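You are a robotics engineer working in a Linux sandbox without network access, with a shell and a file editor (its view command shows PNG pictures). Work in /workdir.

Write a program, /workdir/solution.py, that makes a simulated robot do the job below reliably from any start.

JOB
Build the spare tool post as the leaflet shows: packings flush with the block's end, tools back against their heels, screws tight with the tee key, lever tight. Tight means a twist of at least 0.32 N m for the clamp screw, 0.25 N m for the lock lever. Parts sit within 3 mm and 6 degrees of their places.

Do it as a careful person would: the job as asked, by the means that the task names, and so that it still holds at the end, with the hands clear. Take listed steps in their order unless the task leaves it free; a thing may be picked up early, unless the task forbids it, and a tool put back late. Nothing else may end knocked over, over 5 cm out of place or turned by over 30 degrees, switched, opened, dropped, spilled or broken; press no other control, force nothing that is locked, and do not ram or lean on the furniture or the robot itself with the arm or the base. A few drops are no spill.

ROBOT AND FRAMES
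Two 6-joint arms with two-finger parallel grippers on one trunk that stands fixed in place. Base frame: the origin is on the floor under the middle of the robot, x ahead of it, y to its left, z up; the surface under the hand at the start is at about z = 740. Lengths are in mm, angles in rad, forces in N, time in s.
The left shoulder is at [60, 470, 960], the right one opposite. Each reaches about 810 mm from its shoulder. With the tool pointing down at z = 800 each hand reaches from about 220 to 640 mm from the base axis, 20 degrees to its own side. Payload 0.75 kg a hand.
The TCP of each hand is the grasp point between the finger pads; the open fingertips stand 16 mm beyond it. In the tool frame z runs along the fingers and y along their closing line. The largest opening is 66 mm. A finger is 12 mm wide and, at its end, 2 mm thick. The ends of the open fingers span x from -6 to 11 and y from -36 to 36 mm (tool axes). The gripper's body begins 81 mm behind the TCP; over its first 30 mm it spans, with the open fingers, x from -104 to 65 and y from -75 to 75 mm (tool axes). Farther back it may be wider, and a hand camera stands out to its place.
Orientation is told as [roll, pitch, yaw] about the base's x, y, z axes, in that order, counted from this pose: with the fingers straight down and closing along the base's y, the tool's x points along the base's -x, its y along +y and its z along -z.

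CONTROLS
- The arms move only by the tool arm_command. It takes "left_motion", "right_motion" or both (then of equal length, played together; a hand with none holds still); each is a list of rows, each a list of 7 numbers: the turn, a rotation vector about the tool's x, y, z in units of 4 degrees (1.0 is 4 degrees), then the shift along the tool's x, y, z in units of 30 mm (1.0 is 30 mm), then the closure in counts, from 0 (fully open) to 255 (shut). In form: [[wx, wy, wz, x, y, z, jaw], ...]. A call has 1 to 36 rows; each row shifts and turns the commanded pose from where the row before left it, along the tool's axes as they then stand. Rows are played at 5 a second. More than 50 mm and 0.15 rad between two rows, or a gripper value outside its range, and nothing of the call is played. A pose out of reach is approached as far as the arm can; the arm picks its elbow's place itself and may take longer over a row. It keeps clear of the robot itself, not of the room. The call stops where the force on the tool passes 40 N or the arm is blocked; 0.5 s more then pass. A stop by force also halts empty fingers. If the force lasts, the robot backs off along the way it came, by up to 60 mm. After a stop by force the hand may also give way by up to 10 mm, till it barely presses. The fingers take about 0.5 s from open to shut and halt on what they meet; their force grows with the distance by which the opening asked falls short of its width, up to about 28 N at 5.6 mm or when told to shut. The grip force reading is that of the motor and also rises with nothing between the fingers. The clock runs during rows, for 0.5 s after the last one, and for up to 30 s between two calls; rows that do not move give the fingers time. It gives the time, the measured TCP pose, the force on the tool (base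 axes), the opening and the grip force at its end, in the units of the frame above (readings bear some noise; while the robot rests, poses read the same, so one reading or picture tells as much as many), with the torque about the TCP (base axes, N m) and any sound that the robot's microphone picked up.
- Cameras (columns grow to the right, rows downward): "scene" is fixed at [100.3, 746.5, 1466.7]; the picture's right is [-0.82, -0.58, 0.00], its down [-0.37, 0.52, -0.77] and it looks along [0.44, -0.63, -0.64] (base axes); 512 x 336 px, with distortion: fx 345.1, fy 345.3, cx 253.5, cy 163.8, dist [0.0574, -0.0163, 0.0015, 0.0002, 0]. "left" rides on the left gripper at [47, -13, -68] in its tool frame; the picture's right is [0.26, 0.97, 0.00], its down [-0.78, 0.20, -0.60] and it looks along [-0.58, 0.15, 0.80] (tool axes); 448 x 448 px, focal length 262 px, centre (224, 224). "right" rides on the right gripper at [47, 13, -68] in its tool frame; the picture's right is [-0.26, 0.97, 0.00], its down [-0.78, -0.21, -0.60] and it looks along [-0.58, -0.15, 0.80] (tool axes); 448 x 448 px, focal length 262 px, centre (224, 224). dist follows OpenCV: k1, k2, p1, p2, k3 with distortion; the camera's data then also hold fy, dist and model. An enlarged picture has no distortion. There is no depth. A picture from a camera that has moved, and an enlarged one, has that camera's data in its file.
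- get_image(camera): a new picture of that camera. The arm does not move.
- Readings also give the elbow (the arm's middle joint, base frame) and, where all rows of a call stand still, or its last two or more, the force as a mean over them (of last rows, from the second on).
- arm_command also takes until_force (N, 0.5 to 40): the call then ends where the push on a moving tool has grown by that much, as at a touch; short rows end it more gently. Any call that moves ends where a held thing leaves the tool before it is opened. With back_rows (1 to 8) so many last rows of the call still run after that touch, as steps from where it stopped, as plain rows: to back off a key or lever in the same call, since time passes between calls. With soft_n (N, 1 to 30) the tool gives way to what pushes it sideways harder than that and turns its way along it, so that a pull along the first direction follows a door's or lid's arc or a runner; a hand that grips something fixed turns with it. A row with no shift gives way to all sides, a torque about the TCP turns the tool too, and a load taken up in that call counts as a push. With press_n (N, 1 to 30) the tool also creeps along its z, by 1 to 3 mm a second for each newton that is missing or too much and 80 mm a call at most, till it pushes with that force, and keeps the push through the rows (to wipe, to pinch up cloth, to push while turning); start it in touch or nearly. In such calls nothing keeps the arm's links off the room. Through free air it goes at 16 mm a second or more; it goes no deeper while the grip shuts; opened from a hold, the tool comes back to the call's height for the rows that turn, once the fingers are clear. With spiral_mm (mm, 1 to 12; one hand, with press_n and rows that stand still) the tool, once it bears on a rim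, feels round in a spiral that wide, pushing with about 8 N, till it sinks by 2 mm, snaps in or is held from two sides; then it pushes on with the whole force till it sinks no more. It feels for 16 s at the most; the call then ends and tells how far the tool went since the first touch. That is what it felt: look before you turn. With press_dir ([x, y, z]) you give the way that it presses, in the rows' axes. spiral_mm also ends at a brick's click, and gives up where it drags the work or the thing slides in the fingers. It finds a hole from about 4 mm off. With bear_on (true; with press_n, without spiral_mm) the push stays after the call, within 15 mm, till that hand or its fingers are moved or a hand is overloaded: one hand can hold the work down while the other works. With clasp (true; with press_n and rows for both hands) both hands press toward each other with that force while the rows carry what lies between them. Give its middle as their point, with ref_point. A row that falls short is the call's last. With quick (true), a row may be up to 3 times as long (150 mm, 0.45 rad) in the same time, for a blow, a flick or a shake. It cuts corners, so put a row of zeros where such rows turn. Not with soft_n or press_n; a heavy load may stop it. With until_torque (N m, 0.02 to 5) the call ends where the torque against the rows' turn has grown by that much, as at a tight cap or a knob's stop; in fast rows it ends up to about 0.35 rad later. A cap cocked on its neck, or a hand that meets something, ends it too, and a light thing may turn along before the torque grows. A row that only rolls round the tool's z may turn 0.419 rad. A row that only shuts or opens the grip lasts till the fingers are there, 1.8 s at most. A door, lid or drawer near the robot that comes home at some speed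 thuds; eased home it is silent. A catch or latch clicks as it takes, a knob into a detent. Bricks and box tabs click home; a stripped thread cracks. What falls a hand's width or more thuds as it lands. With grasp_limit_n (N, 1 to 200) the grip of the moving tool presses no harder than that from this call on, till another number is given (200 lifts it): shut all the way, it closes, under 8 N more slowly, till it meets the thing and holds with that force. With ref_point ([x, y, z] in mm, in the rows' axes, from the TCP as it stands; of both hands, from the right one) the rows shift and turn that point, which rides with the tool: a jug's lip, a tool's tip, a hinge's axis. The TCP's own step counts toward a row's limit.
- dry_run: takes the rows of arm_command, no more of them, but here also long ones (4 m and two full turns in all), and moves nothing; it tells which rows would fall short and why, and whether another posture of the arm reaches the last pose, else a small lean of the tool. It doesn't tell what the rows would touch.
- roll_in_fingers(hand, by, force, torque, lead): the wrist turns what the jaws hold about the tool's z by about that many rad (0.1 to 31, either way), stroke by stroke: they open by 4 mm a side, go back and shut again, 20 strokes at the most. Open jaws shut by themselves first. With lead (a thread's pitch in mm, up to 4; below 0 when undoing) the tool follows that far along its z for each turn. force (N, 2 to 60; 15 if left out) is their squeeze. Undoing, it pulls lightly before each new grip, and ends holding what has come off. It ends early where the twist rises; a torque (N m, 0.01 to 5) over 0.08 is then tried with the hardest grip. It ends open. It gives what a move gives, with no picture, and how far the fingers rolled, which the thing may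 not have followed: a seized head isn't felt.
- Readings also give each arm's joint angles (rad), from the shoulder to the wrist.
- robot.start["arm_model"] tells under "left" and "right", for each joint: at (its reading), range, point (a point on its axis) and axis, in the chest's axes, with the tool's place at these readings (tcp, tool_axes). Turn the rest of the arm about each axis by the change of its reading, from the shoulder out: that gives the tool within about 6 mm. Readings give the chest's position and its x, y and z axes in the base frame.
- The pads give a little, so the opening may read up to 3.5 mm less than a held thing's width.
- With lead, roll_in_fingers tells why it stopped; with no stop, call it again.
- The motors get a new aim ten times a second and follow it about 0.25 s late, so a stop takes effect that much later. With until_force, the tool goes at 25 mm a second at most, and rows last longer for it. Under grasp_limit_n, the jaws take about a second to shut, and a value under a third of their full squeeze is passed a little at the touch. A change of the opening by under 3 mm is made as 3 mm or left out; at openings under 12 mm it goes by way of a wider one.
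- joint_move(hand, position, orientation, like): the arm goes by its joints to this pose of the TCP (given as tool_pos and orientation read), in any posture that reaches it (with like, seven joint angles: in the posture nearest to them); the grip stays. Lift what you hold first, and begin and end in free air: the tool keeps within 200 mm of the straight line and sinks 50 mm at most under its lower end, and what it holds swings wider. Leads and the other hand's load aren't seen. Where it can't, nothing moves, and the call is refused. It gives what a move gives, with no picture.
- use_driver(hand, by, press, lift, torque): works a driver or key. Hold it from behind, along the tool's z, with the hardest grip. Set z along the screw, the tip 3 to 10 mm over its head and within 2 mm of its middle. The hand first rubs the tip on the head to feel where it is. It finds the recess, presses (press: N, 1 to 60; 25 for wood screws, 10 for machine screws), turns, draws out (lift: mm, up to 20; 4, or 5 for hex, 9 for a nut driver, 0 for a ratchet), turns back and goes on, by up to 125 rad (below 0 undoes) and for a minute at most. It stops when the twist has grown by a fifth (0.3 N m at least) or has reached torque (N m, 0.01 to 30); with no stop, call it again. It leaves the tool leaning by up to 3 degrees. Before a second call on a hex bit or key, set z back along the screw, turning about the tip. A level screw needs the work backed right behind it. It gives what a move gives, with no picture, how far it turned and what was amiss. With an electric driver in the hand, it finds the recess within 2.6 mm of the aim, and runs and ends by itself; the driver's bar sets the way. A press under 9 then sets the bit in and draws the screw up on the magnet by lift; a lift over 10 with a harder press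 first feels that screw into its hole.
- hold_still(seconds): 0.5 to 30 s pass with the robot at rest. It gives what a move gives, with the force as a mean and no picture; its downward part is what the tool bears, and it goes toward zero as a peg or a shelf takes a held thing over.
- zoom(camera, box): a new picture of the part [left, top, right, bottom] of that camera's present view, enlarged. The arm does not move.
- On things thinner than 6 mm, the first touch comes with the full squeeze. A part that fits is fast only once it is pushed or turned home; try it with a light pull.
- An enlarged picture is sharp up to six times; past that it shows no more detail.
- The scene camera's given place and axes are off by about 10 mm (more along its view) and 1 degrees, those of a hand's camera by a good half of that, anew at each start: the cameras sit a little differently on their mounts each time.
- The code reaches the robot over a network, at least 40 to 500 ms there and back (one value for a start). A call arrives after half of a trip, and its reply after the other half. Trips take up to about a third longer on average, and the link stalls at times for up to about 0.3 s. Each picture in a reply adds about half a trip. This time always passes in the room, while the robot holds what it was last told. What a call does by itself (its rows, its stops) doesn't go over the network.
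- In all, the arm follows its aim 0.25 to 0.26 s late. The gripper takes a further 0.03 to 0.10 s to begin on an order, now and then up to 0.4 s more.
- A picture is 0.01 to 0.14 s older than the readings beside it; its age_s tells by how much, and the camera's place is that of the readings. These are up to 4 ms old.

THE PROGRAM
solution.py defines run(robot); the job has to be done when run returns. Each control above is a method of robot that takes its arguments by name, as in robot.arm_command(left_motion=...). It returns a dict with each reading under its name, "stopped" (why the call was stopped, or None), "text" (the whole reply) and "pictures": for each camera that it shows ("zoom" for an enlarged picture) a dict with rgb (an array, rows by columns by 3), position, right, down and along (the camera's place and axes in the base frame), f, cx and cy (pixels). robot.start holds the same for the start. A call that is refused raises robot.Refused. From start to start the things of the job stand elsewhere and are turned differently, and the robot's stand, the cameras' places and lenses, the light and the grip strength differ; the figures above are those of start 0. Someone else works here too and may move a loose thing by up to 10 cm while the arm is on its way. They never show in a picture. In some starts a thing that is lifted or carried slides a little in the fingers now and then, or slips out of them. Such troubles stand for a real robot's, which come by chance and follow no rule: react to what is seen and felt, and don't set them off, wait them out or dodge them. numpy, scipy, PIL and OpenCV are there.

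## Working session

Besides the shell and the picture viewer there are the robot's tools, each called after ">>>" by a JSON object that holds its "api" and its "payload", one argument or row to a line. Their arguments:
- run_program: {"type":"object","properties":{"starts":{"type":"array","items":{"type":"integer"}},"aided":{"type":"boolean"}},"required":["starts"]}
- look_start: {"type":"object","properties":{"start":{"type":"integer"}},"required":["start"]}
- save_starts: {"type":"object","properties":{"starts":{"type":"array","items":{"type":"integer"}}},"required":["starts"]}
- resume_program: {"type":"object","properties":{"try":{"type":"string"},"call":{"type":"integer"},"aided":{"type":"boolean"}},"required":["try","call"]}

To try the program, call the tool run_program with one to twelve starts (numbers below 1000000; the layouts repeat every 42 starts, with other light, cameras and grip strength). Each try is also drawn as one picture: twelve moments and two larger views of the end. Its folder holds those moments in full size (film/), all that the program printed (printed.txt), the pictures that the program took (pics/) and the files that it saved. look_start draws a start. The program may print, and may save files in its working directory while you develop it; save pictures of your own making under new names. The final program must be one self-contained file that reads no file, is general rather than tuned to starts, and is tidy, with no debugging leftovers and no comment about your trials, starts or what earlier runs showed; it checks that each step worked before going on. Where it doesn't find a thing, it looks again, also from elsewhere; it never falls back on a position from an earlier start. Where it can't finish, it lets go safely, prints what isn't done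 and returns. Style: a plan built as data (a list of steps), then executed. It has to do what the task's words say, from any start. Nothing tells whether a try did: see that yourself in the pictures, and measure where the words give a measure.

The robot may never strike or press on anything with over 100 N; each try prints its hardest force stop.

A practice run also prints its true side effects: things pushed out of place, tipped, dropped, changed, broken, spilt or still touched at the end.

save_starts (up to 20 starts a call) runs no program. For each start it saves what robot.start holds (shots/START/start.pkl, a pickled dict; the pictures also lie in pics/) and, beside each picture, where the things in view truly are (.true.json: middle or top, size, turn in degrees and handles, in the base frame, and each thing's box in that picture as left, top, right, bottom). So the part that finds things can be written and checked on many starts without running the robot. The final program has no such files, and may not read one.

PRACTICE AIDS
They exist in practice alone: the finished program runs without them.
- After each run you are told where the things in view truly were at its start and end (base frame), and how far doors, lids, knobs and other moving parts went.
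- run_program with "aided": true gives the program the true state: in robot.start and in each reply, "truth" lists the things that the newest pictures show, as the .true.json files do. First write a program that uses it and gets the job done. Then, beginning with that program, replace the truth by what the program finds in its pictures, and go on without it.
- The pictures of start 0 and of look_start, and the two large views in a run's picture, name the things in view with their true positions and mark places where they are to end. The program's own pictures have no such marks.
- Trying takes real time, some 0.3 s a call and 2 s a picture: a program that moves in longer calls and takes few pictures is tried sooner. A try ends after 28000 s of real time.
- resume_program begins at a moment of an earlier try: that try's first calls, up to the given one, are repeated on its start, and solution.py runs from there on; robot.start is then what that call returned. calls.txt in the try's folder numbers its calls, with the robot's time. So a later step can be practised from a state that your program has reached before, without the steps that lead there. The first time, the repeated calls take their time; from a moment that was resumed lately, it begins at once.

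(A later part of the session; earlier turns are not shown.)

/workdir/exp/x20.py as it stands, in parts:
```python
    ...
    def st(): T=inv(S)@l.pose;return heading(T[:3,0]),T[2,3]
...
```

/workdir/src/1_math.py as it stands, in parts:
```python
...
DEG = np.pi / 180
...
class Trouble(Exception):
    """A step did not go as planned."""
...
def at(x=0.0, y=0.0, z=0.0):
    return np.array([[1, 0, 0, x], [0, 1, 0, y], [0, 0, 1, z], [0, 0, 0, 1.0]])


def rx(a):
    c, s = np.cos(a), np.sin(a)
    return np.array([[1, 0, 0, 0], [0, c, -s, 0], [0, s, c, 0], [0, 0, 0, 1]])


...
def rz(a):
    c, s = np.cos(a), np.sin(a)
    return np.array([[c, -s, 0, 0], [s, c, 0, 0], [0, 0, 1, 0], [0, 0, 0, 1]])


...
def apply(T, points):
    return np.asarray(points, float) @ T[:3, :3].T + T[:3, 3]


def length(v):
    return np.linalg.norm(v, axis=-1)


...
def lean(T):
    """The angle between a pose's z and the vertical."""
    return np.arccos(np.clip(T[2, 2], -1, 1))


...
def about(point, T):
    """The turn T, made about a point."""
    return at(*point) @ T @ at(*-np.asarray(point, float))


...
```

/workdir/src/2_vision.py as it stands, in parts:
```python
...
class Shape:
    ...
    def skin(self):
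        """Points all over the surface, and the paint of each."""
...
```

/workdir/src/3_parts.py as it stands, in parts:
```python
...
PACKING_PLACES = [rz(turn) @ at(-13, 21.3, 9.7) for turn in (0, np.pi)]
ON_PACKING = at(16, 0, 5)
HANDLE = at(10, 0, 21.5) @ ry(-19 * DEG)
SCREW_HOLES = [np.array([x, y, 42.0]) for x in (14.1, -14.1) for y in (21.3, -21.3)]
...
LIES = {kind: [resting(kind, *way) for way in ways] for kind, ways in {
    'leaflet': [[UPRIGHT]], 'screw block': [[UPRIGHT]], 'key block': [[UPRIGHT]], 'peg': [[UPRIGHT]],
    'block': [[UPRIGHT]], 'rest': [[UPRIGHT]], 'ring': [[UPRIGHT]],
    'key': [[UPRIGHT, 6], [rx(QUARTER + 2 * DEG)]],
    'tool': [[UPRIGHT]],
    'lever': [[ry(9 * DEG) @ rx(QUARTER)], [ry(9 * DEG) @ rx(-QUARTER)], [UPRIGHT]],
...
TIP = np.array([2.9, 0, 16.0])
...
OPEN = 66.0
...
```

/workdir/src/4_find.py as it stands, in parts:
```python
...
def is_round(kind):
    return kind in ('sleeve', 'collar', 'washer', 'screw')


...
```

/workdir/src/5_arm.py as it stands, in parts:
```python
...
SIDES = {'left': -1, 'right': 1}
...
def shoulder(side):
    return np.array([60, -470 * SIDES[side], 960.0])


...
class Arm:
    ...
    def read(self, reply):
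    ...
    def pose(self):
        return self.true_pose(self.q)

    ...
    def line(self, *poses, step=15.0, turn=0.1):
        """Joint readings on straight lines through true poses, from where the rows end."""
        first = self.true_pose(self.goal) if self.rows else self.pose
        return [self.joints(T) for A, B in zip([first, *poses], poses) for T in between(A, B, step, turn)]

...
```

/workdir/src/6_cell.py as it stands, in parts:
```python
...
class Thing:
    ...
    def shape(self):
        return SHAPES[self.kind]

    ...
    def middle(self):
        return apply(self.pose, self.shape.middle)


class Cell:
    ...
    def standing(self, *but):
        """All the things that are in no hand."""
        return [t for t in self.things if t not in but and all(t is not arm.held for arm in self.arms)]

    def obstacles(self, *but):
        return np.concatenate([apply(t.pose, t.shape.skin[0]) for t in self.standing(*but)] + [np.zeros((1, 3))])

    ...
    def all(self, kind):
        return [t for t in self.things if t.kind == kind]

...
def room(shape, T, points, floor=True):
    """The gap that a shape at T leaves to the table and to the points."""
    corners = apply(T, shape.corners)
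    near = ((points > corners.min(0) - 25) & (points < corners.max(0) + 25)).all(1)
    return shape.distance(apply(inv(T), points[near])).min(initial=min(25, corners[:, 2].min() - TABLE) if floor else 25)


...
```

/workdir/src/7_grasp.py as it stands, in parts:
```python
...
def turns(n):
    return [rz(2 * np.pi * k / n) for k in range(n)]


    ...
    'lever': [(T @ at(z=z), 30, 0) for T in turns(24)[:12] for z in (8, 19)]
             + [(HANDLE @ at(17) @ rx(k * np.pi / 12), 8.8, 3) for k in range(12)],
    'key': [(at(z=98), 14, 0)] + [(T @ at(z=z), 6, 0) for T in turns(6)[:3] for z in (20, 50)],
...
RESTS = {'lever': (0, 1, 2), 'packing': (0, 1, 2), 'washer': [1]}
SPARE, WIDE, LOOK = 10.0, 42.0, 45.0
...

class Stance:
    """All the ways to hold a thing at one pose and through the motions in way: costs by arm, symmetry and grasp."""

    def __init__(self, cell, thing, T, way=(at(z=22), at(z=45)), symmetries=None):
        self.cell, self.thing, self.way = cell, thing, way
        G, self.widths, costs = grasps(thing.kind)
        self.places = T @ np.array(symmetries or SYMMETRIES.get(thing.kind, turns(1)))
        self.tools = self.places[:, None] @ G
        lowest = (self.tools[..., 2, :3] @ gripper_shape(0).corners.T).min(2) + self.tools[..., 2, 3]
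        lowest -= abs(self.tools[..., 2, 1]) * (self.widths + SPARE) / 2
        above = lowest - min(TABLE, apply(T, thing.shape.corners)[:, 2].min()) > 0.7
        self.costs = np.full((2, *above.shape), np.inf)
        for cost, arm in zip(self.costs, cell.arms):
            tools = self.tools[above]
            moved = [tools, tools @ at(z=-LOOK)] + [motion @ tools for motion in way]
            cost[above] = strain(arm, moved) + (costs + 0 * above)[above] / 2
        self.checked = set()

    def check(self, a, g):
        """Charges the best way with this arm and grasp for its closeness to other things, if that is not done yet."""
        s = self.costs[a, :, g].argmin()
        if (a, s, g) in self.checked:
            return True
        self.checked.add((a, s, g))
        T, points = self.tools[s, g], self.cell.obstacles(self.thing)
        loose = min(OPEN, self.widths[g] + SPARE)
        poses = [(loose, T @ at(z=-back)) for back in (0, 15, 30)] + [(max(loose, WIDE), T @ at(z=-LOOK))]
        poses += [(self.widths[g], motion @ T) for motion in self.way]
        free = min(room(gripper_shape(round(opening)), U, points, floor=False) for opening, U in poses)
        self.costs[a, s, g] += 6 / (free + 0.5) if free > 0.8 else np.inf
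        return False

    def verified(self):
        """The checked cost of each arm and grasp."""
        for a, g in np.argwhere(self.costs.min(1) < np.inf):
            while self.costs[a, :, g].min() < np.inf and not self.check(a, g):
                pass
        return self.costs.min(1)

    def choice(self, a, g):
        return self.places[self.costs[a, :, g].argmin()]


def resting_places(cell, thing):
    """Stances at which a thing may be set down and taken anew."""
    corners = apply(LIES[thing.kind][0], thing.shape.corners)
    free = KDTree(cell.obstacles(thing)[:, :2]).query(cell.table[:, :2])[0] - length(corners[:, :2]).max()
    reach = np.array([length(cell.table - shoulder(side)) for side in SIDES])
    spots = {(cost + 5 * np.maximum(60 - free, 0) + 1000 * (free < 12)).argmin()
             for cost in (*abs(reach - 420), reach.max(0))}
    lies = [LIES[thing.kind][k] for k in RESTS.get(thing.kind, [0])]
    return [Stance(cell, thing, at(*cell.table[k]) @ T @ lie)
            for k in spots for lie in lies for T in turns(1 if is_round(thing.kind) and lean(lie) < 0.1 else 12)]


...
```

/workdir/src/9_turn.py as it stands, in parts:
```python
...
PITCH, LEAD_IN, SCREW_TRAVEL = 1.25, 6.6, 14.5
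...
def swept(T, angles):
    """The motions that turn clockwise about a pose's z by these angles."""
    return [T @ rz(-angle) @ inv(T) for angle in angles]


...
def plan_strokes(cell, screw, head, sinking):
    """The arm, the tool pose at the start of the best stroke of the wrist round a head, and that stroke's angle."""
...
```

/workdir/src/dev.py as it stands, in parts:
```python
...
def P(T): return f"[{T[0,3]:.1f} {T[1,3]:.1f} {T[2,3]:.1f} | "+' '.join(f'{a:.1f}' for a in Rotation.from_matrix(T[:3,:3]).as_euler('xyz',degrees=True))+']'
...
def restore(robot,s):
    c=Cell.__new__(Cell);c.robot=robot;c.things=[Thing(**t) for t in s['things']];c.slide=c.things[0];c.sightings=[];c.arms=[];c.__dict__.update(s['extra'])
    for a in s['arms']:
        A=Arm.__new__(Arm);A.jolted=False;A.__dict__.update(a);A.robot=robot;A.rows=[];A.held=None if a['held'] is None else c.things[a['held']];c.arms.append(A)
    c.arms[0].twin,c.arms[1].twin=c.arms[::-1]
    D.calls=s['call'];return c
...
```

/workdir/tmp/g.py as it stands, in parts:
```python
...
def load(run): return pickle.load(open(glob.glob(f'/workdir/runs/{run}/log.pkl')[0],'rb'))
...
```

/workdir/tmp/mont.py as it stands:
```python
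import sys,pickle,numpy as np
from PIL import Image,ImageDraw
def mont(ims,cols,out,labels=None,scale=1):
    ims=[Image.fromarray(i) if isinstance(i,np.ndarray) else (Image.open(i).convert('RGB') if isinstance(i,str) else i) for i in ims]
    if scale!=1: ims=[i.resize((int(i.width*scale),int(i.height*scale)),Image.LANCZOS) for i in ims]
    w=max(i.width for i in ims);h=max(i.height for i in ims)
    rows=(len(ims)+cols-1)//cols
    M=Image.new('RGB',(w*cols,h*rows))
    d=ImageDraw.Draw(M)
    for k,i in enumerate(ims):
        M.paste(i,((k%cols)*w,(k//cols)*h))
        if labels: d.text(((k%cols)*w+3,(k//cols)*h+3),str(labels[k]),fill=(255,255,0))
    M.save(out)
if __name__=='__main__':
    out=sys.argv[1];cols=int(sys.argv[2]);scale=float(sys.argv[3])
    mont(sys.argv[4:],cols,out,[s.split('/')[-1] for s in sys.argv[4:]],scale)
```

```bash
cd /workdir && cp -r src tmp/src_bak1 && python - <<'E'
def sub(f,a,b,n=1):
    s=open(f).read(); assert s.count(a)>=1,(f,a); open(f,'w').write(s.replace(a,b) if n==0 else s.replace(a,b,n))
def cut(f,a,b,new):
    s=open(f).read(); i=s.index(a); j=s.index(b,i) if b else len(s); open(f,'w').write(s[:i]+new+s[j:])
g='src/7_grasp.py'
sub(g,"(HANDLE @ at(17) @ rx(k * np.pi / 12), 8.8, 3) for k in range(12)","(HANDLE @ at(40) @ rx(k * np.pi / 12), 8.8, 40 + abs(np.sin(k * np.pi / 12)) * 8) for k in range(12)")
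sub(g,"way=(at(z=22), at(z=45)), symmetries=None):\n        self.cell, self.thing, self.way = cell, thing, way","way=(at(z=22), at(z=45)), symmetries=None, skew=0.0):\n        self.cell, self.thing, self.way, self.skew = cell, thing, way, skew")
sub(g,"""        self.tools = self.places[:, None] @ G
""","""        self.tools, self.openings = skewed(self.places[:, None] @ G, skew), opening_for(self.widths, skew)
""")
sub(g,"* (self.widths + SPARE) / 2","* self.openings / 2")
sub(g,"loose = min(OPEN, self.widths[g] + SPARE)","loose = self.openings[g]")
sub(g,"""class Stance:""","""def skewed(tools, skew):
    \"\"\"Tool poses turned about the vertical through their tips.  A light thing that is pinched so turns to fit.\"\"\"
    turned = rz(skew) @ tools @ at(*TIP)
    turned[..., 3] = (tools @ at(*TIP))[..., 3]
    return turned @ at(*-TIP)


def opening_for(width, skew=0.0):
    return np.minimum(OPEN, width / np.cos(skew) + SPARE + 16 * abs(np.tan(skew)))


class Stance:""")
sub(g,"""    def choice(self, a, g):
        return self.places[self.costs[a, :, g].argmin()]
""","""    def choice(self, a, g):
        return self.places[self.costs[a, :, g].argmin()]

    def best(self, extra=0.0):
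        \"\"\"The cheapest arm and grasp, with these extra costs.\"\"\"
        while (total := self.costs.min(1) + extra).min() < np.inf:
            a, g = np.unravel_index(total.argmin(), total.shape)
            if self.check(a, g):
                return a, g
        raise Trouble(f'no hand can get at the {self.thing.kind}')
""")
cut(g,"def resting_places",None,'''def resting_poses(cell, thing):
    """Poses on free parts of the table at which a thing may be set down."""
    corners = apply(LIES[thing.kind][0], thing.shape.corners)
    free = KDTree(cell.obstacles(thing)[:, :2]).query(cell.table[:, :2])[0] - length(corners[:, :2]).max()
    reach = np.array([length(cell.table - shoulder(side)) for side in SIDES])
    spots = {(cost + 5 * np.maximum(60 - free, 0) + 1000 * (free < 12)).argmin()
             for cost in (*abs(reach - 420), reach.max(0))}
    lies = [LIES[thing.kind][k] for k in RESTS.get(thing.kind, [0])]
    return [at(*cell.table[k]) @ T @ lie
            for k in spots for lie in lies for T in turns(1 if is_round(thing.kind) and lean(lie) < 0.1 else 12)]


def cheapest_chain(start, goals, stops, limit):
    """The first leg of the cheapest way to a goal, by up to two stops: arm, grasp and the stance to reach."""
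    stances = goals + stops
    best = np.array([stance.costs.min(1) for stance in stances])
    while True:
        to_go = [np.where(np.arange(len(stances)) < len(goals), 0, np.inf)]
        for _ in range(2):
            holding = (best + to_go[-1][:, None, None]).min(0)
            to_go.append(np.where(to_go[0] == 0, 0, (best + holding).min((1, 2)) + 8))
        here, chain = start, []
        for remaining in to_go[::-1]:
            sums = here.costs.min(1) + best + remaining[:, None, None]
            if sums.min() > limit:
                return None
            k, a, g = np.unravel_index(sums.argmin(), sums.shape)
            chain.append((here, stances[k], a, g))
            here = stances[k]
            if k < len(goals):
                break
        if all([stance.check(a, g) for *ends, a, g in chain for stance in ends]):
            _, end, a, g = chain[0]
            return a, g, end
        for _, stance, *_ in chain:
            best[stances.index(stance)] = stance.costs.min(1)


def plan_transfer(cell, thing, goals):
    """How to begin taking a thing to one of the goals: its stance, the arm, the grasp and the stance to reach."""
    start = Stance(cell, thing, thing.pose)
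    if leg := cheapest_chain(start, goals, [], 12):
        return start, *leg
    stops = [Stance(cell, thing, T) for T in resting_poses(cell, thing)]
    for skew in (0, 14, -14, 28, -28):
        start = Stance(cell, thing, thing.pose, skew=skew * DEG) if skew else start
        if leg := cheapest_chain(start, goals, stops, 45):
            return start, *leg
    raise Trouble(f'there is no way to take the {thing.kind} to its place')
''')
E
cat > tmp/pl.py <<'E'
exec(open('/workdir/tmp/g.py').read())
import time
def cell_of(n):
    s=pickle.load(open(f'/workdir/runs/017_start{n}/state_survey.pkl','rb'))
    for t in s['things']: t['mounted']=t.pop('fitted')
    c=restore(None,s);c.things+=[Thing(k,T) for k,T in pickle.load(open(f'/workdir/tmp/found{n}.pkl','rb'))]
    c.table=c.slide.pose[:3,3]+np.array([(x,y,-53.6) for x in range(-200,300,12) for y in range(-590,550,12)]);c.table=c.table[c.table[:,0]>300];return c
if __name__=='__main__' and len(sys.argv)>1:
  rng=np.random.default_rng(int(os.environ.get('SEED',0))) if (os:=__import__('os')) else 0
  for n in map(int,sys.argv[1:]):
    c=cell_of(n);S=c.slide.pose;B=S@at(z=8);out=[]
    if os.environ.get('SEED'):
        for t in c.things:
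            if t.kind in('tool','screw','lever','block','ring','packing') and t.middle[2]<(752 if t.kind=='packing' else 765):
                T=about(t.middle,rz(rng.uniform(0,6.3)))@t.pose
                if room(t.shape,T,c.obstacles(t),floor=False)>8: t.pose=T
    up=lambda *z:[at(z=h) for h in z];sw=lambda T:swept(T,np.arange(1,5)*12*DEG)
    L=[('sleeve',S,up(50,100)),('ring',S,up(25,101,51)),('block',B,up(22,96,44)),('packing',B@at(-13,21.3,13.7),[at(y=13),at(y=26)]),('packing',B@at(-20,0,0)@rz(np.pi)@at(-13,21.3,13.7),[at(y=-13),at(y=-26)]),('tool',B@at(5,21.3,17),[at(y=13),at(y=26)]),('tool',B@rz(np.pi)@at(11,21.3,17),[at(y=-13),at(y=-26)])]+[('screw',B@at(*h)@at(z=-6.6),up(16)+sw(B@at(*h))) for h in SCREW_HOLES[::-1]]+[('collar',S@at(z=50),up(25,50)),('washer',S@at(z=78),up(11,22)),('lever',S@at(z=92.7),up(14)+sw(S))]
    for kind,T,way in L:
        th=next(t for t in c.all(kind) if not t.mounted);line=[];t=time.time();p0=th.middle;tot=0
        for hop in range(4):
            g=Stance(c,th,T,way,turns(24) if kind=='lever' else None)
            try: st,a,i,end=plan_transfer(c,th,[g])
            except Trouble as e: line.append(f'FAIL{p0.round()}');break
            line.append('lr'[a]+(f'(skew{st.skew/DEG:.0f})' if st.skew else '')+f"{st.costs[a,:,i].min():.0f}/{end.costs[a,:,i].min():.0f}");th.pose=end.choice(a,i)
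            if end is g: break
        th.pose=T;th.mounted=True
        if kind=='packing' and T[1,3]<S[1,3]: th.pose=at(20,0,-4)@T
        if kind=='screw': th.pose=at(z=-8)@T
        out.append(kind[:4]+':'+'>'.join(line)+(f'[{time.time()-t:.0f}s]' if time.time()-t>12 else ''))
    print(n,S[:2,3].round(),' '.join(out),flush=True)
E
(python tmp/pl.py 0 1 2 3 4 5 & python tmp/pl.py 6 7 8 9 10 11; wait) 2>&1 | tail -30
```

```text
0 [555.  32.] slee:l1/3 ring:l5/2>l2/6 bloc:l1/3 pack:l2/2 pack:l1/2>r3/6 tool:l2/9 tool:l1/1>r2/5 scre:r1/4 scre:r3/2>l1/3 scre:r2/1>r1/10 scre:r2/2>l1/9 coll:r1/7 wash:r8/4 leve:r3/2>l2/3
6 [460.  31.] slee:l3/2 ring:l2/5 bloc:l1/2 pack:l2/2 pack:l2/1>l2/5 tool:l2/1>l1/5 tool:l1/1>l2/3 scre:r4/3 scre:r3/2>l2/2 scre:r3/7 scre:r3/3>l2/4[14s] coll:r1/3 wash:r2/2 leve:r2/1>r1/3[16s]
1 [506. -24.] slee:r2/3 ring:r5/12 bloc:l4/4 pack:l3/4 pack:l2/4>r3/3 tool:l2/14 tool:FAIL[730. 277. 746.] scre:r2/3 scre:r2/5 scre:r1/5 scre:r3/3>l2/7 coll:r1/4 wash:r2/3 leve:r2/5
7 [505. -71.] slee:r2/3 ring:l7/7 bloc:r5/2 pack:l4/5 pack:l3/3>r2/3 tool:l(skew-28)11/3>r3/8 tool:l2/4>r2/2 scre:r2/2 scre:r1/4 scre:r2/4 scre:r1/2>l2/10[18s] coll:r1/3 wash:r2/2[20s] leve:r2/2
2 [462.  82.] slee:l2/2 ring:l2/4 bloc:l1/2 pack:l2/1 pack:l2/1>l2/3[19s] tool:l3/4 tool:l1/2 scre:r3/8 scre:r3/3>l2/2 scre:r3/5 scre:r1/2>l2/3[26s] coll:l1/2 wash:r2/3[13s] leve:r2/1>r1/4[22s]
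8 [456.  79.] slee:l1/2 ring:l1/4 bloc:l1/2 pack:l2/1 pack:l3/4 tool:l2/4 tool:l2/1>l2/2 scre:r1/6 scre:r3/3>l2/2[14s] scre:r6/4 scre:r3/4>l2/4[23s] coll:r2/4 wash:r2/3 leve:r8/1>r1/4[27s]
3 [513. 129.] slee:l1/2 ring:l1/5 bloc:l2/1 pack:l4/1 pack:l2/2 tool:l2/1>l2/4 tool:l2/1>l1/2 scre:l3/2 scre:l8/2 scre:FAIL[ 377. -314.  746.][15s] scre:r1/2>l2/3[25s] coll:l1/2[16s] wash:r2/14[18s] leve:r2/3>l2/2[18s]
9 [511. -67.] slee:l1/3 ring:r2/6 bloc:r3/3 pack:l5/9 pack:l1/3>r2/3 tool:l2/3>r2/8 tool:l7/5>r2/2 scre:r1/2 scre:r2/4 scre:r1/4 scre:FAIL[ 322. -293.  746.] coll:r1/3 wash:r2/2[15s] leve:r1/3
4 [507. 131.] slee:l1/2 ring:l2/4 bloc:l2/2 pack:l2/1 pack:l2/3 tool:l2/1>l1/4 tool:l1/1>l2/2 scre:r2/10 scre:l1/2 scre:FAIL[ 424. -294.  746.][17s] scre:r2/2>l2/3[19s] coll:r2/2>l2/2[15s] wash:r2/11 leve:r3/3>l2/2[18s]
10 [460.  38.] slee:l2/2 ring:l5/6 bloc:l1/2 pack:l1/2 pack:l2/1>l2/4 tool:l2/4 tool:l2/3 scre:r3/4 scre:r1/2>l2/2[17s] scre:r3/7 scre:r1/3>l2/4[20s] coll:FAIL[597.  23. 754.][22s] wash:r2/3[16s] leve:r(skew28)8/1>r1/3[24s]
5 [512. -17.] slee:l1/3 ring:l4/6 bloc:l3/3 pack:l1/3 pack:l3/3>r3/3 tool:l10/13 tool:l1/2>r2/2 scre:r2/3 scre:r1/6 scre:r2/4 scre:r6/1>r1/2>l2/7[32s] coll:r1/4 wash:r2/2[14s] leve:r2/6
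11 [408.  29.] slee:l1/2 ring:l6/9 bloc:l1/2 pack:l2/2 pack:l3/2>l2/5 tool:l5/6 tool:l1/1>l2/3 scre:r1/3 scre:r(skew28)5/1>r1/8 scre:r6/3 scre:FAIL[ 219. -251.  746.] coll:l1/2 wash:r2/2 leve:r2/3
```

```bash
cd /workdir && cat > tmp/pl2.py <<'E'
exec(open('/workdir/tmp/pl.py').read().split("if __name__")[0])
def built(n,screws=()):
    c=cell_of(n);S=c.slide.pose;B=S@at(z=8)
    for kind,T in [('sleeve',S),('ring',S),('block',B)]+[('packing',B@p) for p in PACKING_PLACES]+[('tool',B@p@ON_PACKING) for p in PACKING_PLACES]:
        t=next(t for t in c.all(kind) if not t.mounted);t.pose=T;t.mounted=True
    for k in screws: c.things.append(Thing('screw',B@at(*SCREW_HOLES[k]-14.5*Z),True))
    return c,S,B
def cnt(s):
    a=(s.costs.min(1)<np.inf).sum(1);v=s.verified();return a.tolist(),(v<np.inf).sum(1).tolist(),v.min(1).round(1).tolist()
if __name__=='__main__' and len(sys.argv)==1:
  c=cell_of(1);t=min(c.all('tool'),key=lambda t:-t.middle[0]);print(P(t.pose),[cnt(Stance(c,t,t.pose,skew=s*DEG)) for s in(0,28,-28,42,-42)],[(u.kind,round(room(u.shape,u.pose,apply(t.pose,t.shape.skin[0]),False))) for u in c.standing(t) if length(u.middle-t.middle)<200])
  c,S,B=built(10,range(4));t=c.all('collar')[0];print('collar',cnt(Stance(c,t,t.pose)),[(u.kind,u.middle.round()) for u in c.standing(t) if length(u.middle-t.middle)<130])
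  c,S,B=built(11);t=min(c.all('screw'),key=lambda t:t.middle[0]);print('screw',P(t.pose),cnt(Stance(c,t,t.pose)),[(u.kind,u.middle.round()) for u in c.standing(t) if length(u.middle-t.middle)<130])
  for n,k in((3,1),(9,0)):
    for others in((),(2,3)):
      c,S,B=built(n,others);t=c.all('screw')[0];T=B@at(*SCREW_HOLES[k]-6.6*Z)
      print(n,others,[cnt(Stance(c,t,T,[at(z=16),*swept(T,np.arange(1,m+1)*12*DEG)])) for m in (0,2,4)])
E
python tmp/pl2.py
```

```text
[729.7 277.1 740.1 | -0.1 -0.0 61.1] [([0, 0], [0, 0], [inf, inf]), ([0, 0], [0, 0], [inf, inf]), ([0, 0], [0, 0], [inf, inf]), ([0, 0], [0, 0], [inf, inf]), ([0, 0], [0, 0], [inf, inf])] []
collar ([14, 0], [0, 0], [inf, inf]) []
screw [233.0 -245.5 743.8 | 0.1 83.1 -159.5] ([0, 8], [0, 4], [inf, 5.8]) [('screw block', array([ 297., -281.,  752.])), ('screw', array([ 230., -126.,  746.])), ('screw', array([ 239., -368.,  746.]))]
3 () [([36, 12], [36, 12], [2.7, 5.7]), ([36, 2], [14, 2], [4.4, 13.0]), ([34, 0], [2, 0], [13.4, inf])]
3 (2, 3) [([36, 12], [34, 12], [2.7, 7.4]), ([36, 2], [12, 2], [4.4, 13.5]), ([34, 0], [2, 0], [13.4, inf])]
9 () [([20, 30], [20, 30], [2.5, 2.9]), ([18, 28], [18, 2], [3.9, 10.2]), ([2, 26], [0, 0], [inf, inf])]
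9 (2, 3) [([20, 30], [20, 28], [3.6, 3.2]), ([18, 28], [18, 2], [5.9, 10.2]), ([2, 26], [0, 0], [inf, inf])]
```

```bash
cd /workdir && cat > tmp/pl3.py <<'E'
exec(open('/workdir/tmp/pl2.py').read().split("if __name__=='__main__' and len(sys.argv)==1")[0])
if sys.argv[1]=='a':
  c=cell_of(1);t=min(c.all('tool'),key=lambda t:-t.middle[0]);print(P(t.pose),[cnt(Stance(c,t,t.pose,skew=s*DEG)) for s in(56,-56,70,-70)])
for n in map(int,sys.argv[2:]):
  row=[];t0=time.time()
  for k in range(4):
    c,S,B=built(n,range(4));s=c.things[-4+k];r=[]
    for left,sinking in((7.9,4.6),(3.3,1.9),(1.4,1.4)):
        head=apply(B,SCREW_HOLES[k]+(27-SCREW_TRAVEL+left)*Z)
        try: arm,T,span=plan_strokes(c,s,head,sinking);r.append(f'{arm.side[0]}{180-lean(T)/DEG:.0f}:{span/DEG:.0f}')
        except Trouble: r.append('FAIL')
    row.append(' '.join(r))
  print(n,S[:2,3].round(),' | '.join(row),round(time.time()-t0),flush=True)
E
(python tmp/pl3.py a 0 1 2 3 & python tmp/pl3.py b 6 9 11; wait)
```

```text
[729.7 277.1 740.1 | -0.1 -0.0 61.1] [([0, 0], [0, 0], [inf, inf]), ([11, 0], [11, 0], [5.4, inf]), ([6, 0], [6, 0], [7.1, inf]), ([7, 0], [7, 0], [6.2, inf])]
0 [555.  32.] l30:120 l30:60 l30:30 | r40:40 r40:40 r40:40 | l25:140 l20:140 l20:140 | r35:140 r35:140 r35:70 87
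6 [460.  31.] l20:140 l20:140 l20:140 | r25:140 r30:140 r30:140 | l20:140 l20:140 l20:140 | r20:140 r20:140 r20:140 216
1 [506. -24.] l30:130 l30:90 l30:70 | r25:140 r25:140 r25:140 | l25:140 l25:140 l25:140 | r20:140 r20:140 r20:140 146
9 [511. -67.] l40:60 l40:40 l40:30 | r25:140 r25:140 r25:140 | r30:140 r30:140 r20:90 | r20:140 r20:140 r20:140 125
2 [462.  82.] l20:140 l20:140 l20:140 | r35:140 r35:120 r35:60 | l20:140 l20:140 l20:140 | r30:140 r30:140 r30:140 149
3 [513. 129.] l10:90 l10:90 l15:90 | l10:30 l10:30 l10:20 | l20:140 l20:140 l20:140 | l15:100 l20:100 l20:100 128
11 [408.  29.] l20:140 l20:140 l20:130 | r20:140 r25:140 r25:140 | l20:140 l20:140 l20:140 | r20:140 r20:140 r20:140 202
```

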